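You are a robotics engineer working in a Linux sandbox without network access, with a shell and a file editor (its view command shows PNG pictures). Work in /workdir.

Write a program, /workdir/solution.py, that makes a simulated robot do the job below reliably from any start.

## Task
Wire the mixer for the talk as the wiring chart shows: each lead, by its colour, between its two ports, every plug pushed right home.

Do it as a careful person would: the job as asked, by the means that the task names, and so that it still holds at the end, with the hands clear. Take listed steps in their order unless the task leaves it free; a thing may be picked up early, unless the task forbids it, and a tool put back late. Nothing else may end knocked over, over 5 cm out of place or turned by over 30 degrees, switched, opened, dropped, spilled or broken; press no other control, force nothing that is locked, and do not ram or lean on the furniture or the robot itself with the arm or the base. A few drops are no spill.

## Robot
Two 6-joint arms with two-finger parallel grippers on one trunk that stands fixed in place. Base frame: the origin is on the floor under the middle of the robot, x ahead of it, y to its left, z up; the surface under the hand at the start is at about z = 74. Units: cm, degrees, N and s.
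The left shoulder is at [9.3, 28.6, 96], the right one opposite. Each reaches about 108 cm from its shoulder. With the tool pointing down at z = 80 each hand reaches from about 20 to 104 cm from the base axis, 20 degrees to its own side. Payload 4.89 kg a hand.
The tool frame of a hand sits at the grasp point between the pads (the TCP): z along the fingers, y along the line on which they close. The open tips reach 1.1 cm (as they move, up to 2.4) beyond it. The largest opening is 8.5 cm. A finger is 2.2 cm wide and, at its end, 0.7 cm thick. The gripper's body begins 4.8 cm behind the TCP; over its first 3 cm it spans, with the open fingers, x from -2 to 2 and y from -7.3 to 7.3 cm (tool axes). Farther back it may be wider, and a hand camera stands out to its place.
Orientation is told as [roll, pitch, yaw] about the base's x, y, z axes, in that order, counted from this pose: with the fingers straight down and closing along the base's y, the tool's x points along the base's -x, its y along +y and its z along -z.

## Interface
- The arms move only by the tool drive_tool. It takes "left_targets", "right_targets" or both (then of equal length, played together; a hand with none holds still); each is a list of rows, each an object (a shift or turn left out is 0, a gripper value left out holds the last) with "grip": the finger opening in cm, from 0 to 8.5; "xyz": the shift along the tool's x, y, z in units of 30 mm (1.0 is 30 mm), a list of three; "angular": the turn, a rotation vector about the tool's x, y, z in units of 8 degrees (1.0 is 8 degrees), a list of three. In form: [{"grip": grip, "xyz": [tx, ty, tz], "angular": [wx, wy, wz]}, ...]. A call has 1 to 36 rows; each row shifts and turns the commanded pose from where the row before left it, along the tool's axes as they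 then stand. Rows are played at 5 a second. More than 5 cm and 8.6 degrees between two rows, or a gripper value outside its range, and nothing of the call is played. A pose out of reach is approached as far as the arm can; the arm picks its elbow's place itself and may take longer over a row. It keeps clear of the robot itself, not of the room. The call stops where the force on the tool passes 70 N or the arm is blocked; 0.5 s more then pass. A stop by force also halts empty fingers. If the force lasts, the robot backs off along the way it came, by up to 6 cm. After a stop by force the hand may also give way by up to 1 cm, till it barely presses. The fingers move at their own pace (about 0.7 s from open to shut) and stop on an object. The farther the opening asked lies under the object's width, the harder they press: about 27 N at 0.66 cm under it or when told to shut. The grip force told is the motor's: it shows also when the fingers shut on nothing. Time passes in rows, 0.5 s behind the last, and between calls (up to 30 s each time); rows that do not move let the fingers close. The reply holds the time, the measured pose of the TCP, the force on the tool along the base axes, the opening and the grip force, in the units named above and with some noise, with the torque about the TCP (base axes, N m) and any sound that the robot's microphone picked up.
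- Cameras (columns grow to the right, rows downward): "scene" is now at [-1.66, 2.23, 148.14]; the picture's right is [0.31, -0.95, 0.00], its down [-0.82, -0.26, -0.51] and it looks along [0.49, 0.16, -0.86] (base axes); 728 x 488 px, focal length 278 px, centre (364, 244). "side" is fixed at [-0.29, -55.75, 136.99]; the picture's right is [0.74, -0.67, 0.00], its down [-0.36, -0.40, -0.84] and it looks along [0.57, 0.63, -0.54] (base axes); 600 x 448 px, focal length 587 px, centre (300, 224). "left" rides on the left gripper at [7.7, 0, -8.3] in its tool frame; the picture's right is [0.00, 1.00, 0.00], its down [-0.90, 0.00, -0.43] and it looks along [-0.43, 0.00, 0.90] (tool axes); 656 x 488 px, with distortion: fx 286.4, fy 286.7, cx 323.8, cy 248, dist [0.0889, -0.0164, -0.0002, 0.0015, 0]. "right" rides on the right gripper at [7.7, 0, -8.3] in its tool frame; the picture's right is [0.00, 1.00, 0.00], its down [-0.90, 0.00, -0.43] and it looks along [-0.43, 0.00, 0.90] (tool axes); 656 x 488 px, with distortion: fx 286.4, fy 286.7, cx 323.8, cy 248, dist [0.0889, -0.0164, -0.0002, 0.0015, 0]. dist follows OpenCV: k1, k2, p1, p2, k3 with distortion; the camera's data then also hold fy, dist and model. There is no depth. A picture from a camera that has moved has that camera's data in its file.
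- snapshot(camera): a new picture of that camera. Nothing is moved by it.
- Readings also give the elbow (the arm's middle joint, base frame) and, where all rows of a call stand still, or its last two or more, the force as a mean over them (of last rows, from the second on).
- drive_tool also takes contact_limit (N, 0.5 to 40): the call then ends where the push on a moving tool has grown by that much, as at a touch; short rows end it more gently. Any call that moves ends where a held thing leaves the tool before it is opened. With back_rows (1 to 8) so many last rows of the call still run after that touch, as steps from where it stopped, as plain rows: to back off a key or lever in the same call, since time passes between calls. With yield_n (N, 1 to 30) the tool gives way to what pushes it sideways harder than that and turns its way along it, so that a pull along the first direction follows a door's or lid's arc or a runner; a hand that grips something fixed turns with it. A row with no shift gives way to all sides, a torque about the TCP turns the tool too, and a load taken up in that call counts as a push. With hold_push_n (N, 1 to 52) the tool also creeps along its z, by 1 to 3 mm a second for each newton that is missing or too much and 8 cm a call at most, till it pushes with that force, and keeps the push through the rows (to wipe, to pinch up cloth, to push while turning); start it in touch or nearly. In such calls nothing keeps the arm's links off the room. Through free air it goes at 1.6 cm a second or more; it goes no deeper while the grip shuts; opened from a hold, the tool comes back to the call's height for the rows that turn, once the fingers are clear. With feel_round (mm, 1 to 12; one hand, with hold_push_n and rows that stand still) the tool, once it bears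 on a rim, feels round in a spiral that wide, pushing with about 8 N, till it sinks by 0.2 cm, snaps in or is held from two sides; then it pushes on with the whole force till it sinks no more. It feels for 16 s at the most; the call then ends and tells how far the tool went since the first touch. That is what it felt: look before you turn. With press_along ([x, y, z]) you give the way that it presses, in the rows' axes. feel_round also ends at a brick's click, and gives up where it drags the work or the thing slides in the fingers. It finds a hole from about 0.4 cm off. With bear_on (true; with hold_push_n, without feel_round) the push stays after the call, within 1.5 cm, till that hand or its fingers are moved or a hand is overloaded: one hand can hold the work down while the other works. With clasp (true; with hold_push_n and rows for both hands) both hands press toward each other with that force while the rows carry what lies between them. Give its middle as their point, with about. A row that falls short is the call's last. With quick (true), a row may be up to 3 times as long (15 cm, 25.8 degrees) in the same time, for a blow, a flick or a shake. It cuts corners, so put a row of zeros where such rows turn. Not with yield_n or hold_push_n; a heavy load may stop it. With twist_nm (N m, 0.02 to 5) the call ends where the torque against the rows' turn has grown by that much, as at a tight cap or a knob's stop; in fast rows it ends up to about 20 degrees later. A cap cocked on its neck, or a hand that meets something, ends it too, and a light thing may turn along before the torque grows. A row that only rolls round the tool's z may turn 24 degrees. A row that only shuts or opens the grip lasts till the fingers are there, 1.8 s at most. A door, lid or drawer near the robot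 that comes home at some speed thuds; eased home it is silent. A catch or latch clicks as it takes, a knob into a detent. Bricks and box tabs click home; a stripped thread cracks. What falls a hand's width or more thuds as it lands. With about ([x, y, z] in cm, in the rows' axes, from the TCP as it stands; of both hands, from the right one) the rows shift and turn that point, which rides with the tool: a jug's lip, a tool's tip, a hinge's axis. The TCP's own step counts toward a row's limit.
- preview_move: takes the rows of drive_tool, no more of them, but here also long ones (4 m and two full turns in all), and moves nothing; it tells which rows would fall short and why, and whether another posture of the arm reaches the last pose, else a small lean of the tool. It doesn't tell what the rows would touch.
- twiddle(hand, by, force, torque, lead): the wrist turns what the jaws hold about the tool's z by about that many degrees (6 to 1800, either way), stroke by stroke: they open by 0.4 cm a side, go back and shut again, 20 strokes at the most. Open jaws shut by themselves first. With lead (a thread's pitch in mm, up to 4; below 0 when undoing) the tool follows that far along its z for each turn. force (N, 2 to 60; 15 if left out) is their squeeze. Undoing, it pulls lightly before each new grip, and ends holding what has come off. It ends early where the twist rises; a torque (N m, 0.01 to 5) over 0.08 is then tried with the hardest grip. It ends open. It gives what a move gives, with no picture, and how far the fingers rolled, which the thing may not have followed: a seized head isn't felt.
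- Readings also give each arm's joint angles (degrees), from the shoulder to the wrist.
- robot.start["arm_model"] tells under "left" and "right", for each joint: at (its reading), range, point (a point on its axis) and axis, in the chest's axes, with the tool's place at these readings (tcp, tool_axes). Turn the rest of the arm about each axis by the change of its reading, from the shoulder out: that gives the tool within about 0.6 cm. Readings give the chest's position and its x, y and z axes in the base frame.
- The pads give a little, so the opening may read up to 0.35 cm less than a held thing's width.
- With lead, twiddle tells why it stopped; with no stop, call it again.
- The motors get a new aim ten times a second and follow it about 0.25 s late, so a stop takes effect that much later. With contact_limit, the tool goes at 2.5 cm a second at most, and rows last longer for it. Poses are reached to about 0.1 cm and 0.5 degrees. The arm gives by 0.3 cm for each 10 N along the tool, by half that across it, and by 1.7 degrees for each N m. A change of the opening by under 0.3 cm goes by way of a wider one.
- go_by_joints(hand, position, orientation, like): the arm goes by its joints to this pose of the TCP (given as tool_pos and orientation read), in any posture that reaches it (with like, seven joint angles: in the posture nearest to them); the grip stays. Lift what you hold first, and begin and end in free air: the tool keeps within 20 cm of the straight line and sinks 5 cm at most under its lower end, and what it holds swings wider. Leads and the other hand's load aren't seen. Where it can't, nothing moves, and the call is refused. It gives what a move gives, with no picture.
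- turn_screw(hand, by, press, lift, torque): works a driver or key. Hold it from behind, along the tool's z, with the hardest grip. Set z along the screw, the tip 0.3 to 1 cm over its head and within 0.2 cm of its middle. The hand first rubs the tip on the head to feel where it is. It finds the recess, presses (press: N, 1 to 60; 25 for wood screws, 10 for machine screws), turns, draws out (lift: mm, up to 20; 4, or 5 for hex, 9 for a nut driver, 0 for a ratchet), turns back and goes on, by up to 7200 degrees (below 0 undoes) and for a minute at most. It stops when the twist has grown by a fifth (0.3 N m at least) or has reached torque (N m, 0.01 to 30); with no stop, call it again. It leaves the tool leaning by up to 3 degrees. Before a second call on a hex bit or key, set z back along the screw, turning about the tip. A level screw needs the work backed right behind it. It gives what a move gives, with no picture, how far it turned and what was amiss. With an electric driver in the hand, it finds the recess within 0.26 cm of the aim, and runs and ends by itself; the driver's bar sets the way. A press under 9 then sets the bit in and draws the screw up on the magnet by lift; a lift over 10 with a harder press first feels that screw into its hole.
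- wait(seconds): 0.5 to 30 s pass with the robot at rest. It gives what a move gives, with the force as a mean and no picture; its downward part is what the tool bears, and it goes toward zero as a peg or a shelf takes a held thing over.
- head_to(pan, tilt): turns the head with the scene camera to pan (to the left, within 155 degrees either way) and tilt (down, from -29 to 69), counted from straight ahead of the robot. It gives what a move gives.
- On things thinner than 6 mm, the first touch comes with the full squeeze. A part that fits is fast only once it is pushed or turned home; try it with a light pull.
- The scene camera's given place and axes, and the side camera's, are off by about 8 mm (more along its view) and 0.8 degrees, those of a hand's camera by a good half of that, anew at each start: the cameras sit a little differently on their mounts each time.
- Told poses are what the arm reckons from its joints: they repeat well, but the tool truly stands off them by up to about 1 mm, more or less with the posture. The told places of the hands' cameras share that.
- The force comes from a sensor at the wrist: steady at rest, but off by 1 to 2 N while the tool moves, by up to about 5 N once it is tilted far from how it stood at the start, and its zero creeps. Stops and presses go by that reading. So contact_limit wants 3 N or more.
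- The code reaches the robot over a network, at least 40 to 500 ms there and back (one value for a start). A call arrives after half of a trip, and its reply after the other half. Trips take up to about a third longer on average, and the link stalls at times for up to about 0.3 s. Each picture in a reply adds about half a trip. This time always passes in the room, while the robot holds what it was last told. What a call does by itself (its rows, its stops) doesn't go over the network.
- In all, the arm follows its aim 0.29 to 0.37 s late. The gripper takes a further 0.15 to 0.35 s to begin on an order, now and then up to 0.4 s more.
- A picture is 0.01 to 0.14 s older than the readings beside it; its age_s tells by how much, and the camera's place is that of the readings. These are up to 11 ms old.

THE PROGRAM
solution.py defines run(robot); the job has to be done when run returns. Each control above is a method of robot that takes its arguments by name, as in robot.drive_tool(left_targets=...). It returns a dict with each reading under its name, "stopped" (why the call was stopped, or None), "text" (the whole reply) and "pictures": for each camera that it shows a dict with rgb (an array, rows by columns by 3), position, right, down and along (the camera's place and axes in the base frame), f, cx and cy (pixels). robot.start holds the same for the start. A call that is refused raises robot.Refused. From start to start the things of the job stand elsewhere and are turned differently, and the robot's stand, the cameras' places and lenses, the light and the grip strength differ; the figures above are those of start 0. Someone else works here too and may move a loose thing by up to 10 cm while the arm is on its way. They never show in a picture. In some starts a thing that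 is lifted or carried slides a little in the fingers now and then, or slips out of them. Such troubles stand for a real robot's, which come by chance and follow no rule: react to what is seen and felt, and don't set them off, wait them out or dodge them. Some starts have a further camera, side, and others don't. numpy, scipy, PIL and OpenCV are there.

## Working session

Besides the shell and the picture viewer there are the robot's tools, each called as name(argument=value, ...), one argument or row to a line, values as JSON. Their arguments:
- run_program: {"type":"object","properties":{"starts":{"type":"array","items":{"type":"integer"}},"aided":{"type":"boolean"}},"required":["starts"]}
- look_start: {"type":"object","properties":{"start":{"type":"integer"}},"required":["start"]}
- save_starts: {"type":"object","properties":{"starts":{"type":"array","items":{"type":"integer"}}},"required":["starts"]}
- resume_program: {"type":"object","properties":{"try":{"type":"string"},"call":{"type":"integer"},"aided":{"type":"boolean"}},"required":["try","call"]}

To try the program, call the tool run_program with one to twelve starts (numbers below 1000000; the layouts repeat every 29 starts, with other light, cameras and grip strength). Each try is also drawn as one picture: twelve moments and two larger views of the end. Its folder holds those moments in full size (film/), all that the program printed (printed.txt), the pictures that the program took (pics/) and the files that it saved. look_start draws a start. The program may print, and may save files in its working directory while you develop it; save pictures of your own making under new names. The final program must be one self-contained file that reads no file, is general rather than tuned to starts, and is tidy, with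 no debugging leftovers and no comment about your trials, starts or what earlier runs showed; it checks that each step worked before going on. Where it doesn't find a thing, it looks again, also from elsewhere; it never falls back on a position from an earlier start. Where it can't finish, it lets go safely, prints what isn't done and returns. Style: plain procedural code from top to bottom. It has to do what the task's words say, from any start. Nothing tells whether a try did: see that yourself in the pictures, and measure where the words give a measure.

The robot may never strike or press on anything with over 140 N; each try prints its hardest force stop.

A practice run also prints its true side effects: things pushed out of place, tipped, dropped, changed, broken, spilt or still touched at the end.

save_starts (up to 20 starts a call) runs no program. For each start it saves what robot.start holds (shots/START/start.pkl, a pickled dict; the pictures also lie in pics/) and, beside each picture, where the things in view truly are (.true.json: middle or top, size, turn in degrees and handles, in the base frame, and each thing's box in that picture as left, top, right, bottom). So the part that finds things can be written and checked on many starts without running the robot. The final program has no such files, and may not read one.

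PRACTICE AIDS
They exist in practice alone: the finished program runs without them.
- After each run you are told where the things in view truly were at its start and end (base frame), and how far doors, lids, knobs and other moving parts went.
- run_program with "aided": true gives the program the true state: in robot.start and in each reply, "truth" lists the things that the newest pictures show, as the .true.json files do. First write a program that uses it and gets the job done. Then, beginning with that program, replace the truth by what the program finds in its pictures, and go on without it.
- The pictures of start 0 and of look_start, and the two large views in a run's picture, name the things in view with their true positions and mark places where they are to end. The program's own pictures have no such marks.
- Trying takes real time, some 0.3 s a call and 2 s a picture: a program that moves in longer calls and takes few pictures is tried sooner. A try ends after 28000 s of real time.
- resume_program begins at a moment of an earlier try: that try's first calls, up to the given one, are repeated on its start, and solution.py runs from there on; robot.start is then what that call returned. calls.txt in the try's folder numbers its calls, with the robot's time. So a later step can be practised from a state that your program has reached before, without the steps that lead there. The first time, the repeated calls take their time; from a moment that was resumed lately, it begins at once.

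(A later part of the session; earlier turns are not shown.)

```bash
cd /workdir && cat src/20_ports.py
```

```text
# ---------------------------------------------------------------- finding ports

def tint(rgb, colour):
    """How strongly picture values show the colour of a ring; the mixer's grey rings count as white."""
    r, g, b = rgb[..., 0], rgb[..., 1], rgb[..., 2]
    if colour == 'yellow':
        return np.minimum(r, g) - b
    if colour == 'red':
        return r - 1.5 * g
    if colour == 'green':
        return g - np.maximum(r, b)
    if colour == 'blue':
        return b - np.maximum(r, g)
    return (r + g + 2 * b) / 4


def ring_scores(view, centres, yaw, colour):
    """For each centre, how clearly an upright ring of that colour with a dark hole stands there."""
    shade = tint(view['image'], colour)
    light = tint(view['image'], 'white')
    middle = project(view, centres)
    sideways = project(view, centres + beside(yaw)) - middle
    upward = project(view, centres + UP) - middle
    inner, outer, bright = [], [], []
    for angle in np.arange(12) * np.pi / 6:
        spoke = np.cos(angle) * sideways + np.sin(angle) * upward
        inner.append(lookup(shade, middle + 0.74 * spoke))
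        outer.append(lookup(shade, middle + 1.38 * spoke))
        bright.append(lookup(light, middle + 1.38 * spoke))
    inner, outer, face = np.array(inner), np.array(outer), np.median(bright, 0)
    contrast = np.sort(inner - outer, 0)[1:5].mean(0)
    hole = np.median(inner, 0) - lookup(shade, middle)
    spread = np.subtract(*np.sort(inner, 0)[[-2, 1]])
    return np.clip(np.minimum(contrast, 2 * hole) / (0.5 * spread + 0.1 * face + 3), 0, None)


def trace_ring(view, centre, yaw, colour):
    """Trace the rim of a ring that stands near centre: the pixel of its middle, or None."""
    angles = np.arange(60) * np.pi / 30
    radii = np.arange(0.6, 1.56, 0.02)
    spokes = np.outer(np.cos(angles), beside(yaw)) + np.outer(np.sin(angles), UP)
    terms = np.column_stack([np.ones(60)] + [wave(k * angles) for k in (1, 2) for wave in (np.cos, np.sin)])
    shade = tint(view['image'], colour)
    for _ in range(3):
        polar = sample(view, centre + spokes[:, None] * radii[:, None], shade)
        drop = -np.gradient(ndimage.gaussian_filter(polar, (0.5, 3.0), mode=('wrap', 'nearest')), axis=1)
        drop[:, :8] = drop[:, -3:] = 0
        near = abs(np.arange(len(radii)) - drop.argmax(1)[:, None]) < 10
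        edge = np.clip(drop - 0.5 * drop.max(1, keepdims=True), 0, None) * near + 1e-9
        rim = edge @ radii / edge.sum(1)
        weight = np.ones(60)
        for scale in (0.2, 0.1, 0.05, 0.04, 0.04, 0.04):
            shape = np.linalg.lstsq(terms * weight[:, None], rim * weight, rcond=None)[0]
            miss = rim - terms @ shape
            weight = 1 / (1 + (miss / scale) ** 2)
        centre = centre + shape[1] * beside(yaw) + shape[2] * UP
    if np.mean(abs(miss) < 0.07) < 0.75 or abs(shape[0] - RING) > 0.17 or np.hypot(*shape[3:]) > 0.3:
        return None
    return SimpleNamespace(view=view, middle=project(view, centre))


def sight_ring(view, guess, yaw, colour, reach):
    """Look for a ring within reach of where it is thought to be, and trace it."""
    offsets = np.arange(-reach, reach + 0.01, 0.1)
    grid = guess + offsets[:, None, None] * UP + offsets[None, :, None] * beside(yaw)
    scores = ring_scores(view, grid, yaw, colour)
    if scores.max() < 0.8:
        return None
    return trace_ring(view, grid[np.unravel_index(scores.argmax(), scores.shape)], yaw, colour)


def face_heading(views, centre, device, likely=0.0, spread=50.0):
    """The heading of a device's face, from the edge where it meets the lighter table."""
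    yaws, scores = np.arange(likely - spread, likely + spread, 0.5), 0.0
    across, depth = np.meshgrid(np.linspace(-1, 1, 31) * (CASES[device][0][3] - 0.8), np.arange(-0.9, 0.9, 0.04))
    points = np.array([centre - PORT_HEIGHT * UP + across[..., None] * beside(yaw) + depth[..., None] * ahead(yaw)
                       for yaw in yaws])
    for view in views:
        light = np.log(sample(view, points, view['image'][..., 0]) + 10)
        drop = np.clip(light[:, :-4] - light[:, 4:], 0, 0.4)
        scores = scores + (drop.mean(-1) ** 2).max(-1)
    return yaws[ndimage.gaussian_filter1d(scores, 2).argmax()]


def facing(views, port):
    """The pictures that show the foot of a device's face best."""
    foot = port.centre - PORT_HEIGHT * UP

    def merit(view):
        line, (u, v) = foot - view['eye'], project(view, foot)
        inside = abs(u - view['cx']) < 0.9 * view['f'] and 20 < v < view['cy'] + 0.16 * view['fy']
        return inside * (line[0] - 0.5 * abs(line[1])) / (line @ line)

    return sorted(views, key=merit)[-4:]


def slot(colour):
    """How far to the left of the mixer's middle a lead's port lies."""
    return (2 - COLOURS.index(colour)) * PORT_PITCH


def socket(desk, colour, device):
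    """The centre and heading of the port of a lead on its own device or on the mixer."""
    port = desk.ports[device]
    return port.centre + (slot(colour) if device == 'mixer' else 0.0) * beside(port.yaw), port.yaw


def best_ring(views, grid, colour, allowed=True):
    """The clearest ring of a colour on a level grid of centres, with its rough heading, or None."""
    yaws = (-20.0, 0.0, 20.0)
    scores = np.array([[ring_scores(view, grid, yaw, colour) for view in views] for yaw in yaws]) * allowed
    for _ in range(4):
        turn, index, row, column = np.unravel_index(scores.argmax(), scores.shape)
        centre = grid[row, column]
        seen = scores.max() > 0.8 and trace_ring(views[index], centre, yaws[turn], colour)
        if seen:
            return SimpleNamespace(centre=on_level(seen.view, seen.middle, centre[2]), yaw=yaws[turn])
        scores[:, index, np.linalg.norm(grid - centre, axis=-1) < 1.0] = 0
    return None


def best_mixer(desk, views, grid, likely_yaw=0.0):
    """The best place on a level grid for the mixer, going by the ports in its row that are still free, or None."""
    step = grid[1, 0, 0] - grid[0, 0, 0]
    rings = np.minimum(np.max([ring_scores(view, grid, likely_yaw, 'white') for view in views], 0), 2.0)
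    rings = ndimage.maximum_filter(rings, 3).astype(np.float32)
    sides = [slot(colour) for colour in COLOURS if (colour, 'mixer') not in desk.seated]
    best = (1.2, None, 0.0)
    for turn in np.arange(-30, 30.1, 1.0):
        shifts = [side * beside(likely_yaw + turn) / step for side in sides]
        total = np.mean([cv2.warpAffine(rings, np.float32([[1, 0, -shift[1]], [0, 1, -shift[0]]]), rings.shape[::-1])
                         for shift in shifts], 0)
        total = cv2.blur(total, (3, 3)) - 0.002 * abs(turn)
        if total.max() > best[0]:
            best = (total.max(), grid[np.unravel_index(total.argmax(), total.shape)], likely_yaw + turn)
    return None if best[1] is None else SimpleNamespace(centre=best[1], yaw=best[2])


def find_devices(desk):
    """Look along the desk with both hands until the mixer and every ringed port is found."""
    grid = level_grid((30, 78), (-70, 70), desk.table + PORT_HEIGHT, 0.2)
    views = {hand: [] for hand in HANDS}
    for x, ys, yaw in ((36, (2, 34), 0), (30, (18, 52), 0), (38, (10, 45), -20), (38, (-10, 25), 20)):
        for hand, side in HANDS.items():
            for y in ys:
                travel(desk, hand, at(hand, [x, side * y, desk.table + 25], side * yaw, 30.0), WIDE)
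                views[hand].append(look(desk, hand))
        every = views['left'] + views['right']
        desk.ports = {'mixer': best_mixer(desk, every, grid)}
        if desk.ports['mixer']:
            allowed = room_around(desk, grid) > 1.5
            desk.ports.update({colour: best_ring(every, grid, colour, allowed) for colour in COLOURS})
        if all(desk.ports.values()):
            return views
        missing = [name for name, port in desk.ports.items() if not port]
        desk.ports = {name: port for name, port in desk.ports.items() if port}
    raise Trouble('found no port for: ' + ', '.join(missing))


def tour_ports(desk, hand):
    """Pictures of the ports from many sides."""
    side, mixer, views = HANDS[hand], desk.ports['mixer'], []
    for back, across, height, yaw, tilt, roll in ((9, 3, 9, 0, 15, 0), (10, -14, 12, 40, 15, 0), (10, 14, 12, -40, 15, 0),
                                                  (9, -8, 7, 0, 40, 0), (10, 30, 12, 10, 15, 0), (5, 22, 26, 0, 0, 0),
                                                  (12, 5, 14, 0, 25, -25), (12, 0, 14, 0, 25, 25)):
        place = mixer.centre - back * ahead(mixer.yaw) + side * across * beside(mixer.yaw) + height * UP
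        goal = free_stance(desk, hand, at(hand, place, mixer.yaw + side * yaw, tilt, side * roll), WIDE)
        if goal is not None:
            travel(desk, hand, goal, WIDE)
            views.append(look(desk, hand))
    return views


def calibrate(desk, hand, views):
    """Fit the mount of a hand's camera, and the ports, to the rings in its pictures."""
    mixer = desk.ports['mixer']
    sightings = {name: [] for name in desk.ports}
    for view in views:
        for colour in COLOURS:
            for device in (colour, 'mixer'):
                centre, yaw = socket(desk, colour, device)
                line = (centre - view['eye']) / np.linalg.norm(centre - view['eye'])
                if line @ ahead(yaw) > 0.35 and line @ view['axes'][2] > 0.6:
                    seen = sight_ring(view, centre, yaw, 'white' if device == 'mixer' else colour, 1.4)
                    if seen:
                        seen.side = slot(colour) if device == 'mixer' else 0.0
                        sightings[device].append(seen)
    if len({id(seen.view) for seen in sightings['mixer']}) < 4:
        raise Trouble(f'the {hand} camera does not show the ports well enough')
    names = [name for name in sightings if len(sightings[name]) > 1]

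    def misses(fit):
        mount, height, yaw, places = fit[:6], fit[6], fit[7], fit[8:].reshape(-1, 2)
        errors = [mount * [0.6, 0.6, 0.6, 30, 30, 30], [0.6 * (height - desk.table - PORT_HEIGHT)]]
        for name, place in zip(names, places):
            for seen in sightings[name]:
                errors.append(project(mounted(seen.view, mount), np.r_[place, height] + seen.side * beside(yaw)) - seen.middle)
        return np.concatenate(errors)

    fit = np.r_[np.zeros(6), mixer.centre[2], mixer.yaw, np.ravel([desk.ports[name].centre[:2] for name in names])]
    for loss in ('soft_l1', 'cauchy'):
        fit = least_squares(misses, fit, loss=loss, f_scale=0.5).x
    desk.mounts[hand], desk.port_levels[hand], desk.table = fit[:6], fit[6], fit[6] - PORT_HEIGHT
    for name, place in zip(names, fit[8:].reshape(-1, 2)):
        desk.ports[name].centre = np.r_[place, fit[6]]
    mixer.yaw = fit[7]
    note('calibrate', hand, fit[:3], np.degrees(fit[3:6]), 'z', fit[6], 'n', {k: len(v) for k, v in sightings.items()}, 'res', np.median(abs(misses(fit))), np.percentile(abs(misses(fit)), 95))
    return [mounted(view, fit[:6]) for view in views]


def update_port(desk, hand, view, colour, device):
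    """Measure a free port anew in a picture; tells how far it is from where it was, or None if it isn't seen."""
    (x, y, _), before = desk.ports[device].centre, socket(desk, colour, device)[0]
    grid = level_grid((x - 12, x + 12), (y - 22, y + 22), desk.port_levels[hand], 0.15)
    if device == 'mixer':
        port = best_mixer(desk, [view], grid, desk.ports[device].yaw)
    else:
        port = best_ring([view], grid, colour, np.hypot(grid[..., 0] - x, grid[..., 1] - y) < 12)
    side = slot(colour) if device == 'mixer' else 0.0
    ring = 'white' if device == 'mixer' else colour
    seen = port and sight_ring(view, port.centre + side * beside(port.yaw), port.yaw, ring, 0.6)
    if not seen:
        return None
    centre = on_level(view, seen.middle, desk.port_levels[hand])
    moved = np.linalg.norm(centre - before)
    port.yaw = face_heading([view], centre - side * beside(port.yaw), device, desk.ports[device].yaw, min(7 + 8 * moved, 40))
    port.centre = centre - side * beside(port.yaw)
    desk.ports[device] = port
    note('port', colour, device, centre, port.yaw, 'moved', centre - before)
    return moved
```

```bash
cd /workdir && cat src/30_plugs.py; cat tmp/nt.sh tmp/show.py tmp/resume.py tmp/lib.py; ls runs | tail -30
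```

```text
# ---------------------------------------------------------------- finding plugs

def ramp(value, low, high):
    return np.clip((value - low) / (high - low), 0, 1)


def open_sight(view, boxes):
    """The part of a picture that is neither behind the fingers nor behind one of these boxes."""
    free = np.ones(view['image'].shape[:2], np.float32)
    free[int(view['cy'] + 0.16 * view['fy']):] = 0
    for port, box in boxes:
        corners = np.array([(a, b, c) for a in box[::3] for b in box[1::3] for c in box[2::3]])
        corners = port.centre - PORT_HEIGHT * UP + corners @ [ahead(port.yaw), beside(port.yaw), UP]
        points = np.linspace(corners[:, None], corners[None, :], 12).reshape(-1, 3)
        local = (points - view['eye']) @ view['axes'].T
        points = points[local[:, 2] > 0.5 * np.linalg.norm(local, axis=1)]
        if len(points) > 2:
            cv2.fillConvexPoly(free, cv2.convexHull(project(view, points).astype(np.int32)), 0)
    return free


def table_map(desk, view, step, height=0.6):
    """What a picture shows on a level grid over the table: the share of each colour, and of black."""
    x, y, _ = on_level(view, np.array([view['cx'], 0.6 * view['cy']]), desk.table)
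    span = max(0.9 * (view['eye'][2] - desk.table), 16.0)
    grid = level_grid((x - span, x + span), (y - span, y + span), desk.table + height, step)
    rgb = sample(view, grid)
    seen = sample(view, grid, open_sight(view, solids(desk) if height < PORT_HEIGHT else [])) > 0.99
    log = np.log(rgb + 4)
    warm, sunny = log[..., 0] - log[..., 1], log[..., 1] - log[..., 2]
    wood = seen & (rgb[..., 0] >= np.median(rgb[seen, 0])) if seen.any() else ~seen
    warm, sunny = warm - np.median(warm[wood]), sunny - np.median(sunny[wood])
    filled = np.where(seen[..., None], rgb, np.median(rgb[wood], 0)).astype(np.uint8)
    light = log - np.log(cv2.medianBlur(filled, 2 * int(2.0 / step) + 1) + 4.0)
    shares = {'yellow': ramp(sunny, 0.25, 0.6) * ramp(abs(warm), 0.4, 0.25),
              'red': ramp(warm, 0.3, 0.7),
              'blue': ramp(sunny, -0.25, -0.5) * ramp(warm, -0.15, -0.35),
              'green': ramp(warm, -0.22, -0.5) * ramp(sunny, -0.15, 0.05),
              'white': ramp(light[..., 2], 0.15, 0.4) * ramp(warm, -0.4, -0.25) * ramp(warm + sunny, -0.04, -0.16),
              'black': ramp(light.max(-1), -0.35, -0.8)}
    return SimpleNamespace(grid=grid, step=step, seen=seen,
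                           shares={name: (share * seen).astype(np.float32) for name, share in shares.items()})


def plug_scores(table, colour, yaw):
    """For each point of a map, how well a plug fits whose barrel lies there, pointing along yaw."""
    reach = np.arange(-int(3.8 / table.step), int(3.8 / table.step) + 1) * table.step
    offsets = np.stack(np.meshgrid(reach, reach, indexing='ij'), -1)
    along, across = offsets @ ahead(yaw)[:2], abs(offsets @ beside(yaw)[:2])
    radius, end = RADIUS[colour], BARREL / 2

    def patch(back, front, width):
        inside = np.minimum(np.minimum(along - back, front - along), width - across)
        return ramp(inside, -table.step / 2, table.step / 2)

    barrel, cable, boot = patch(-end, end, radius), patch(-3.6, -2.8, 0.3), patch(-end - 0.75, -end - 0.15, 0.25)
    around = patch(-end - 0.7, end + 0.7, radius + 0.35) - barrel
    pattern = barrel / barrel.sum() - 0.8 * around / around.sum() + 0.2 * cable / cable.sum()
    flanks = patch(-end, end, radius + 1.2) - patch(-end, end, radius + 0.5)
    dark = 0.2 * boot / boot.sum() - 0.4 * flanks / flanks.sum()
    return sum(cv2.filter2D(share, -1, kernel, borderType=cv2.BORDER_CONSTANT)
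               for share, kernel in ((table.own, pattern), (table.black, dark), (table.others, 0.45 * barrel / barrel.sum())))


def lying(colour, centre, yaw, radius=None, score=0.0):
    """The barrel of a plug that lies on the table or, with its radius, a piece of cable."""
    return SimpleNamespace(colour=colour, centre=centre, yaw=wrap(yaw), radius=radius or RADIUS[colour], score=score)


def find_plugs(table, colour):
    """The plugs of a colour that lie on a map, the clearest first."""
    own = table.shares[colour]
    others = (1 - own) * np.max([table.shares[lead] for lead in COLOURS if lead != colour], 0)
    blobs = cv2.blur(own, (int(1.0 / table.step),) * 2)
    plugs, margin = [], int(7.0 / table.step)
    while blobs.max() > 0.58 and len(plugs) < 10:
        row, column = np.unravel_index(blobs.argmax(), blobs.shape)
        part = np.s_[max(row - margin, 0):row + margin, max(column - margin, 0):column + margin]
        crop = SimpleNamespace(step=table.step, own=own[part], others=others[part], black=table.shares['black'][part])
        near = np.linalg.norm(table.grid[part] - table.grid[row, column], axis=-1) < 1.8
        yaw = 0.0
        for turns in (np.arange(-180, 180, 12.0), np.arange(-9, 10, 1.5)):
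            scores = np.array([plug_scores(crop, colour, yaw + turn) * near for turn in turns])
            best = np.unravel_index(scores.argmax(), scores.shape)
            yaw += turns[best[0]]
        centre = table.grid[part][best[1:]]
        along, across = np.moveaxis((table.grid[part] - centre) @ np.transpose([ahead(yaw), beside(yaw)]), -1, 0)
        front, back = (crop.own[(way * along > 2.4) & (abs(across) < 0.3 * abs(along))].sum() * table.step ** 2 for way in (1, -1))
        yaw += 180 * (front > 2.5 * back + 0.3)
        plugs.append(lying(colour, centre - 0.12 * ahead(yaw), yaw, score=scores.max()))
        for spot in (centre, table.grid[row, column]):
            blobs[np.linalg.norm(table.grid - spot, axis=-1) < 1.9] = 0
    return distinct([plug for plug in plugs if plug.score > 0.7])


def distinct(plugs):
    """The plugs by falling score, without those that lie on a better one or on the start of its cable."""
    kept = []
    for plug in sorted(plugs, key=lambda plug: -plug.score):
        if all(np.linalg.norm(plug.centre - other.centre + back * ahead(other.yaw)) > 1.2
               for other in kept for back in range(-1, 6)):
            kept.append(plug)
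    return kept


def look_down(desk, hand, goal, step, height=0.6):
    """A map of the table from a stance, or from the nearest free one; the other hand goes if this one can't."""
    for hand in (hand, other(hand)):
        place = free_stance(desk, hand, at(hand, goal[:3], *goal[3:]), WIDE)
        if place is not None and np.linalg.norm(place[:2] - goal[:2]) < 7.0:
            travel(desk, hand, place, WIDE)
            return table_map(desk, look(desk, hand), step, height)
    return None


def search_plugs(desk, colour):
    """Look over the table, from more and more places, until the loose plugs of a lead are found."""
    wanted = 2 - sum((colour, device) in desk.seated for device in (colour, 'mixer'))
    mixer, plugs = desk.ports['mixer'].centre, []
    first = HANDS[desk.hand or 'right']
    places = ((14, 22 * first, 0), (14, -22 * first, 0), (14, 0, 0), (14, -48, 0), (14, 45, 0), (8, 30, 90), (8, -30, -90),
              (8, 0, 90), (-8, 35, 0), (-8, -35, 0), (26, 15, 0), (26, -15, 0))
    for count, place in enumerate(places):
        if place not in desk.maps:
            goal = np.r_[mixer[0] - place[0], mixer[1] + place[1], desk.table + 28, place[2], 0.0, 0.0]
            desk.maps[place] = look_down(desk, desk.hand or 'right', goal, 0.12)
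        plugs = distinct(plugs + (find_plugs(desk.maps[place], colour) if desk.maps[place] else []))
        if len(plugs) >= wanted and plugs[wanted - 1].score > 1.0 - 0.04 * count:
            break
    note('search', colour, [(p.centre[:2].round(1).tolist(), round(float(p.yaw)), round(float(p.score), 2)) for p in plugs])
    if not plugs:
        raise Trouble(f'found no loose {colour} plug')
    return plugs[:wanted]


def inspect_plug(desk, hand, plug):
    """A plug as seen from close above, with a map of what lies around it."""
    found = []
    for height, turn, forward in ((14, 0, -1), (18, 90, 2), (18, -90, 2)):
        goal = np.r_[plug.centre + height * UP + forward * ahead(plug.yaw + turn), plug.yaw + turn, 0.0, 0.0]
        table = look_down(desk, hand, goal, 0.08)
        found += [(seen, table) for seen in (find_plugs(table, plug.colour) if table else [])
                  if np.linalg.norm(seen.centre - plug.centre) < 3.0]
        if any(seen.score > 0.88 for seen, _ in found):
            break
    if not found:
        raise Trouble(f'the {plug.colour} plug is not where it was seen')
    return max(found, key=lambda pair: pair[0].score)


def on_map(table, layer, points):
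    return lookup(layer.astype(np.float32), (points - table.grid[0, 0])[..., 1::-1] / table.step)


def clutter(table, plug, back, front, inner, outer):
    """The area of leads on a map in the two strips beside a plug's axis; what isn't seen counts a little."""
    along, across = np.meshgrid(np.arange(back, front, 0.1), np.arange(-outer, outer + 0.01, 0.1))
    points = plug.centre + along[..., None] * ahead(plug.yaw) + across[..., None] * beside(plug.yaw)
    leads = np.max([on_map(table, table.shares[colour], points) for colour in COLOURS], 0) > 0.5
    inner = np.where(abs(along) < BARREL / 2 + 0.3, inner, min(inner, 0.55))
    return 0.01 * np.sum((leads + 0.1 * (1 - on_map(table, table.seen, points))) * (abs(across) >= inner))


def cable_pieces(table, second, plug):
    """Pieces of a plug's cable where two maps agree that it lies on the table, those near the plug and clear of other leads first."""
    share = cv2.GaussianBlur(table.shares[plug.colour], (0, 0), 0.15 / table.step)
    slope_x, slope_y = np.gradient(share)
    xx, xy, yy = (cv2.GaussianBlur(term, (0, 0), 0.6 / table.step) for term in (slope_x ** 2, slope_x * slope_y, slope_y ** 2))
    distance = np.linalg.norm(table.grid - plug.centre, axis=-1)
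    ridge = share * (np.hypot(xx - yy, 2 * xy) > 0.7 * (xx + yy)) * (distance > BARREL / 2 + BOOT + PAD)
    ridge *= on_map(second, second.shares[plug.colour], table.grid) > 0.4
    pieces = []
    while ridge.max() > 0.55:
        best = np.unravel_index(ridge.argmax(), ridge.shape)
        yaw = np.degrees(np.arctan2(2 * xy[best], xx[best] - yy[best])) / 2 + 90
        piece = lying(plug.colour, table.grid[best], yaw, CABLE_RADIUS)
        piece.score = -distance[best] - 25 * clutter(table, piece, -PAD - 0.3, PAD + 0.3, CABLE_RADIUS + 0.25, 1.5)
        pieces.append(piece)
        reach = int(1.2 / table.step)
        ridge[max(best[0] - reach, 0):best[0] + reach, max(best[1] - reach, 0):best[1] + reach] = 0
    return sorted(pieces, key=lambda piece: -piece.score)
#!/bin/bash
# nt.sh RUN from to : condensed notes
awk -v a=${2:-0} -v b=${3:-99999} '{n=$2; gsub(/[#\]]/,"",n); if (n+0>=a && n+0<=b) print}' runs/$1/notes.txt | grep -v " inhand \| squeezed \| port " | sed -E 's/([0-9]\.[0-9]{2})[0-9]+/\1/g; s/(home|missed|stuck) -.* ([-0-9.]+:[-0-9]+\([^ ]*( [-0-9.]+ SNAP [-0-9]+)?) turned.*/\1 .. \2/; s/stopped in row.*tool got//' | cut -c1-230
exec(open('tmp/lib.py').read())
# show.py run ncols scale crop(u0,v0,u1,v1|-) call-numbers...
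d=sys.argv[1]; L=pickle.load(open(d+'/log.pkl','rb')); n=int(sys.argv[2]); sc=float(sys.argv[3]); crop=sys.argv[4]
F=sorted([f for f in glob.glob(d+'/pics/*.png') if '/000_' not in f],key=lambda f:int(f.split('/')[-1].split('_')[0]))[-len(L):]
ims=[]
for a in sys.argv[5:]:
    i=min(range(len(L)),key=lambda i:abs(L[i]['n']-int(a)))
    im=cv2.imread(F[i])
    if crop!='-':
        u0,v0,u1,v1=map(int,crop.split(',')); im=im[v0:v1,u0:u1]
        im=(255*(im/255.)**0.65).astype(np.uint8)
    im=cv2.resize(im,None,fx=sc,fy=sc,interpolation=cv2.INTER_CUBIC if sc>1 else cv2.INTER_AREA)
    cv2.putText(im,f"#{L[i]['n']} {L[i]['cam'][0]}",(4,16),0,.55,(0,255,255),1); ims.append(im)
cv2.imwrite('tmp/a.png',tile(ims,n))
# resume.py RUN callno : writes tmp/r1.py that rebuilds the desk from the last picture logged at or before that call
import sys,pickle,numpy as np
L=pickle.load(open(f'runs/{sys.argv[1]}/log.pkl','rb')); n=int(sys.argv[2])
e=[e for e in L if e['n']<=n][-1]
mounts={h:[x['mount'] for x in L if x['cam']==h and x['mount'] is not None][-1].tolist() for h in ('left','right')}
import re
notes=open(f'runs/{sys.argv[1]}/notes.txt').read()
lev={h:float(z) for h,z in re.findall(r'calibrate (\w+) .* z ([\d.]+) n',notes)}
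drawn=set(c for c,d in e['seated'] if c in('green','white'))
body=sys.argv[3] if len(sys.argv)>3 else 'job(desk)'
open('tmp/r1.py','w').write(f'''

def run(robot):
    desk = new_desk(robot)
    _N[0] = {n}
    desk.hand, desk.table, desk.seated, desk.drawn, desk.port_levels = {e['cam']!r}, {float(e['table'])}, {e['seated']!r}, {drawn!r}, {lev!r}
    desk.ports = {{k: SimpleNamespace(centre=np.array(c), yaw=y) for k, (c, y) in { {k:(v[0].tolist(),float(v[1])) for k,v in e['ports'].items()} !r}.items()}}
    desk.mounts = {{k: np.array(v) for k, v in {mounts!r}.items()}}
    {body}
    print('seated', len(desk.seated))
''')
print(e['n'],e['cam'],e['seated'])
import glob, pickle, json, sys, time
for f in sorted(glob.glob('/workdir/src/[1-8]*.py')): exec(compile(open(f).read(), f, 'exec'))
def save(f,im): cv2.imwrite(f,np.ascontiguousarray(im[:,:,::-1]) if im.ndim==3 else im)
def mkview(p, mount=np.zeros(6)):
    v=mounted(p,mount); v['image']=cv2.GaussianBlur(p['rgb'].astype(np.float32),(0,0),0.7); return v
def load(path):
    p=json.load(open(path[:-4]+'.json'))
    for k in ('position','right','down','along','dist'):
        if k in p: p[k]=np.array(p[k],float)
    p['rgb']=cv2.imread(path)[:,:,::-1].copy(); return p
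def tile(ims,n):
    ims=list(ims)
    while len(ims)%n: ims.append(np.zeros_like(ims[0]))
    return np.vstack([np.hstack(ims[i:i+n]) for i in range(0,len(ims),n)])
def note(*a): print(' '.join(str(np.round(x,2).tolist()) if isinstance(x,(np.ndarray,float,np.floating)) else str(x) for x in a))
def load_log(d):
    L=pickle.load(open(d+'/log.pkl','rb'))
    F=sorted([f for f in glob.glob(d+'/pics/*.png') if '/000_' not in f],key=lambda f:int(f.split('/')[-1].split('_')[0]))[-len(L):]
    assert len(F)==len(L),(len(F),len(L))
    for e,f in zip(L,F):
        p=dict(e['pic']); p['rgb']=cv2.imread(f)[:,:,::-1].copy(); e['file']=f
        e['view']=mkview(p,e['mount'] if e['mount'] is not None else np.zeros(6))
    return L
def desk_of(e):
    return SimpleNamespace(table=e['table'],ports={k:SimpleNamespace(centre=v[0].copy(),yaw=v[1]) for k,v in e['ports'].items()},seated=set(e['seated']),port_levels={h:e['table']+4.2 for h in HANDS},mounts={h:np.zeros(6) for h in HANDS},hand=None,reading=e['reading'])
def true_plugs(truth):
    out=[]
    for t in truth:
        if t['name'].endswith(' plug'):
            col=t['name'].split()[0]; c=np.array(t['centre'],float)
            lead=[l for l in truth if l['name']==col+' lead']
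            if not lead or 'corners' not in lead[0]: continue
            E=np.array(lead[0]['corners'],float); e=E[np.linalg.norm(E-c,axis=1).argmin()]
            d=c-e; n=np.linalg.norm(d)
            if n>4.5: continue
            d/=n; out.append(SimpleNamespace(colour=col,centre=c-d*(PIN[col]-BOOT)/2,yaw=np.degrees(np.arctan2(d[1],d[0])),dz=d[2]))
    return out
008_start65
009_start59
009_start65
009_start87
009_start89
010_start87
011_start87
012_start87
013_start90
013_start91
013_start92
013_start93
014_start91
015_start92
016_start91
017_start119
017_start120
017_start121
017_start95
017_start96
017_start97
018_start95
019_start101
019_start102
019_start103
019_start104
019_start105
019_start106
019_start98
019_start99
```

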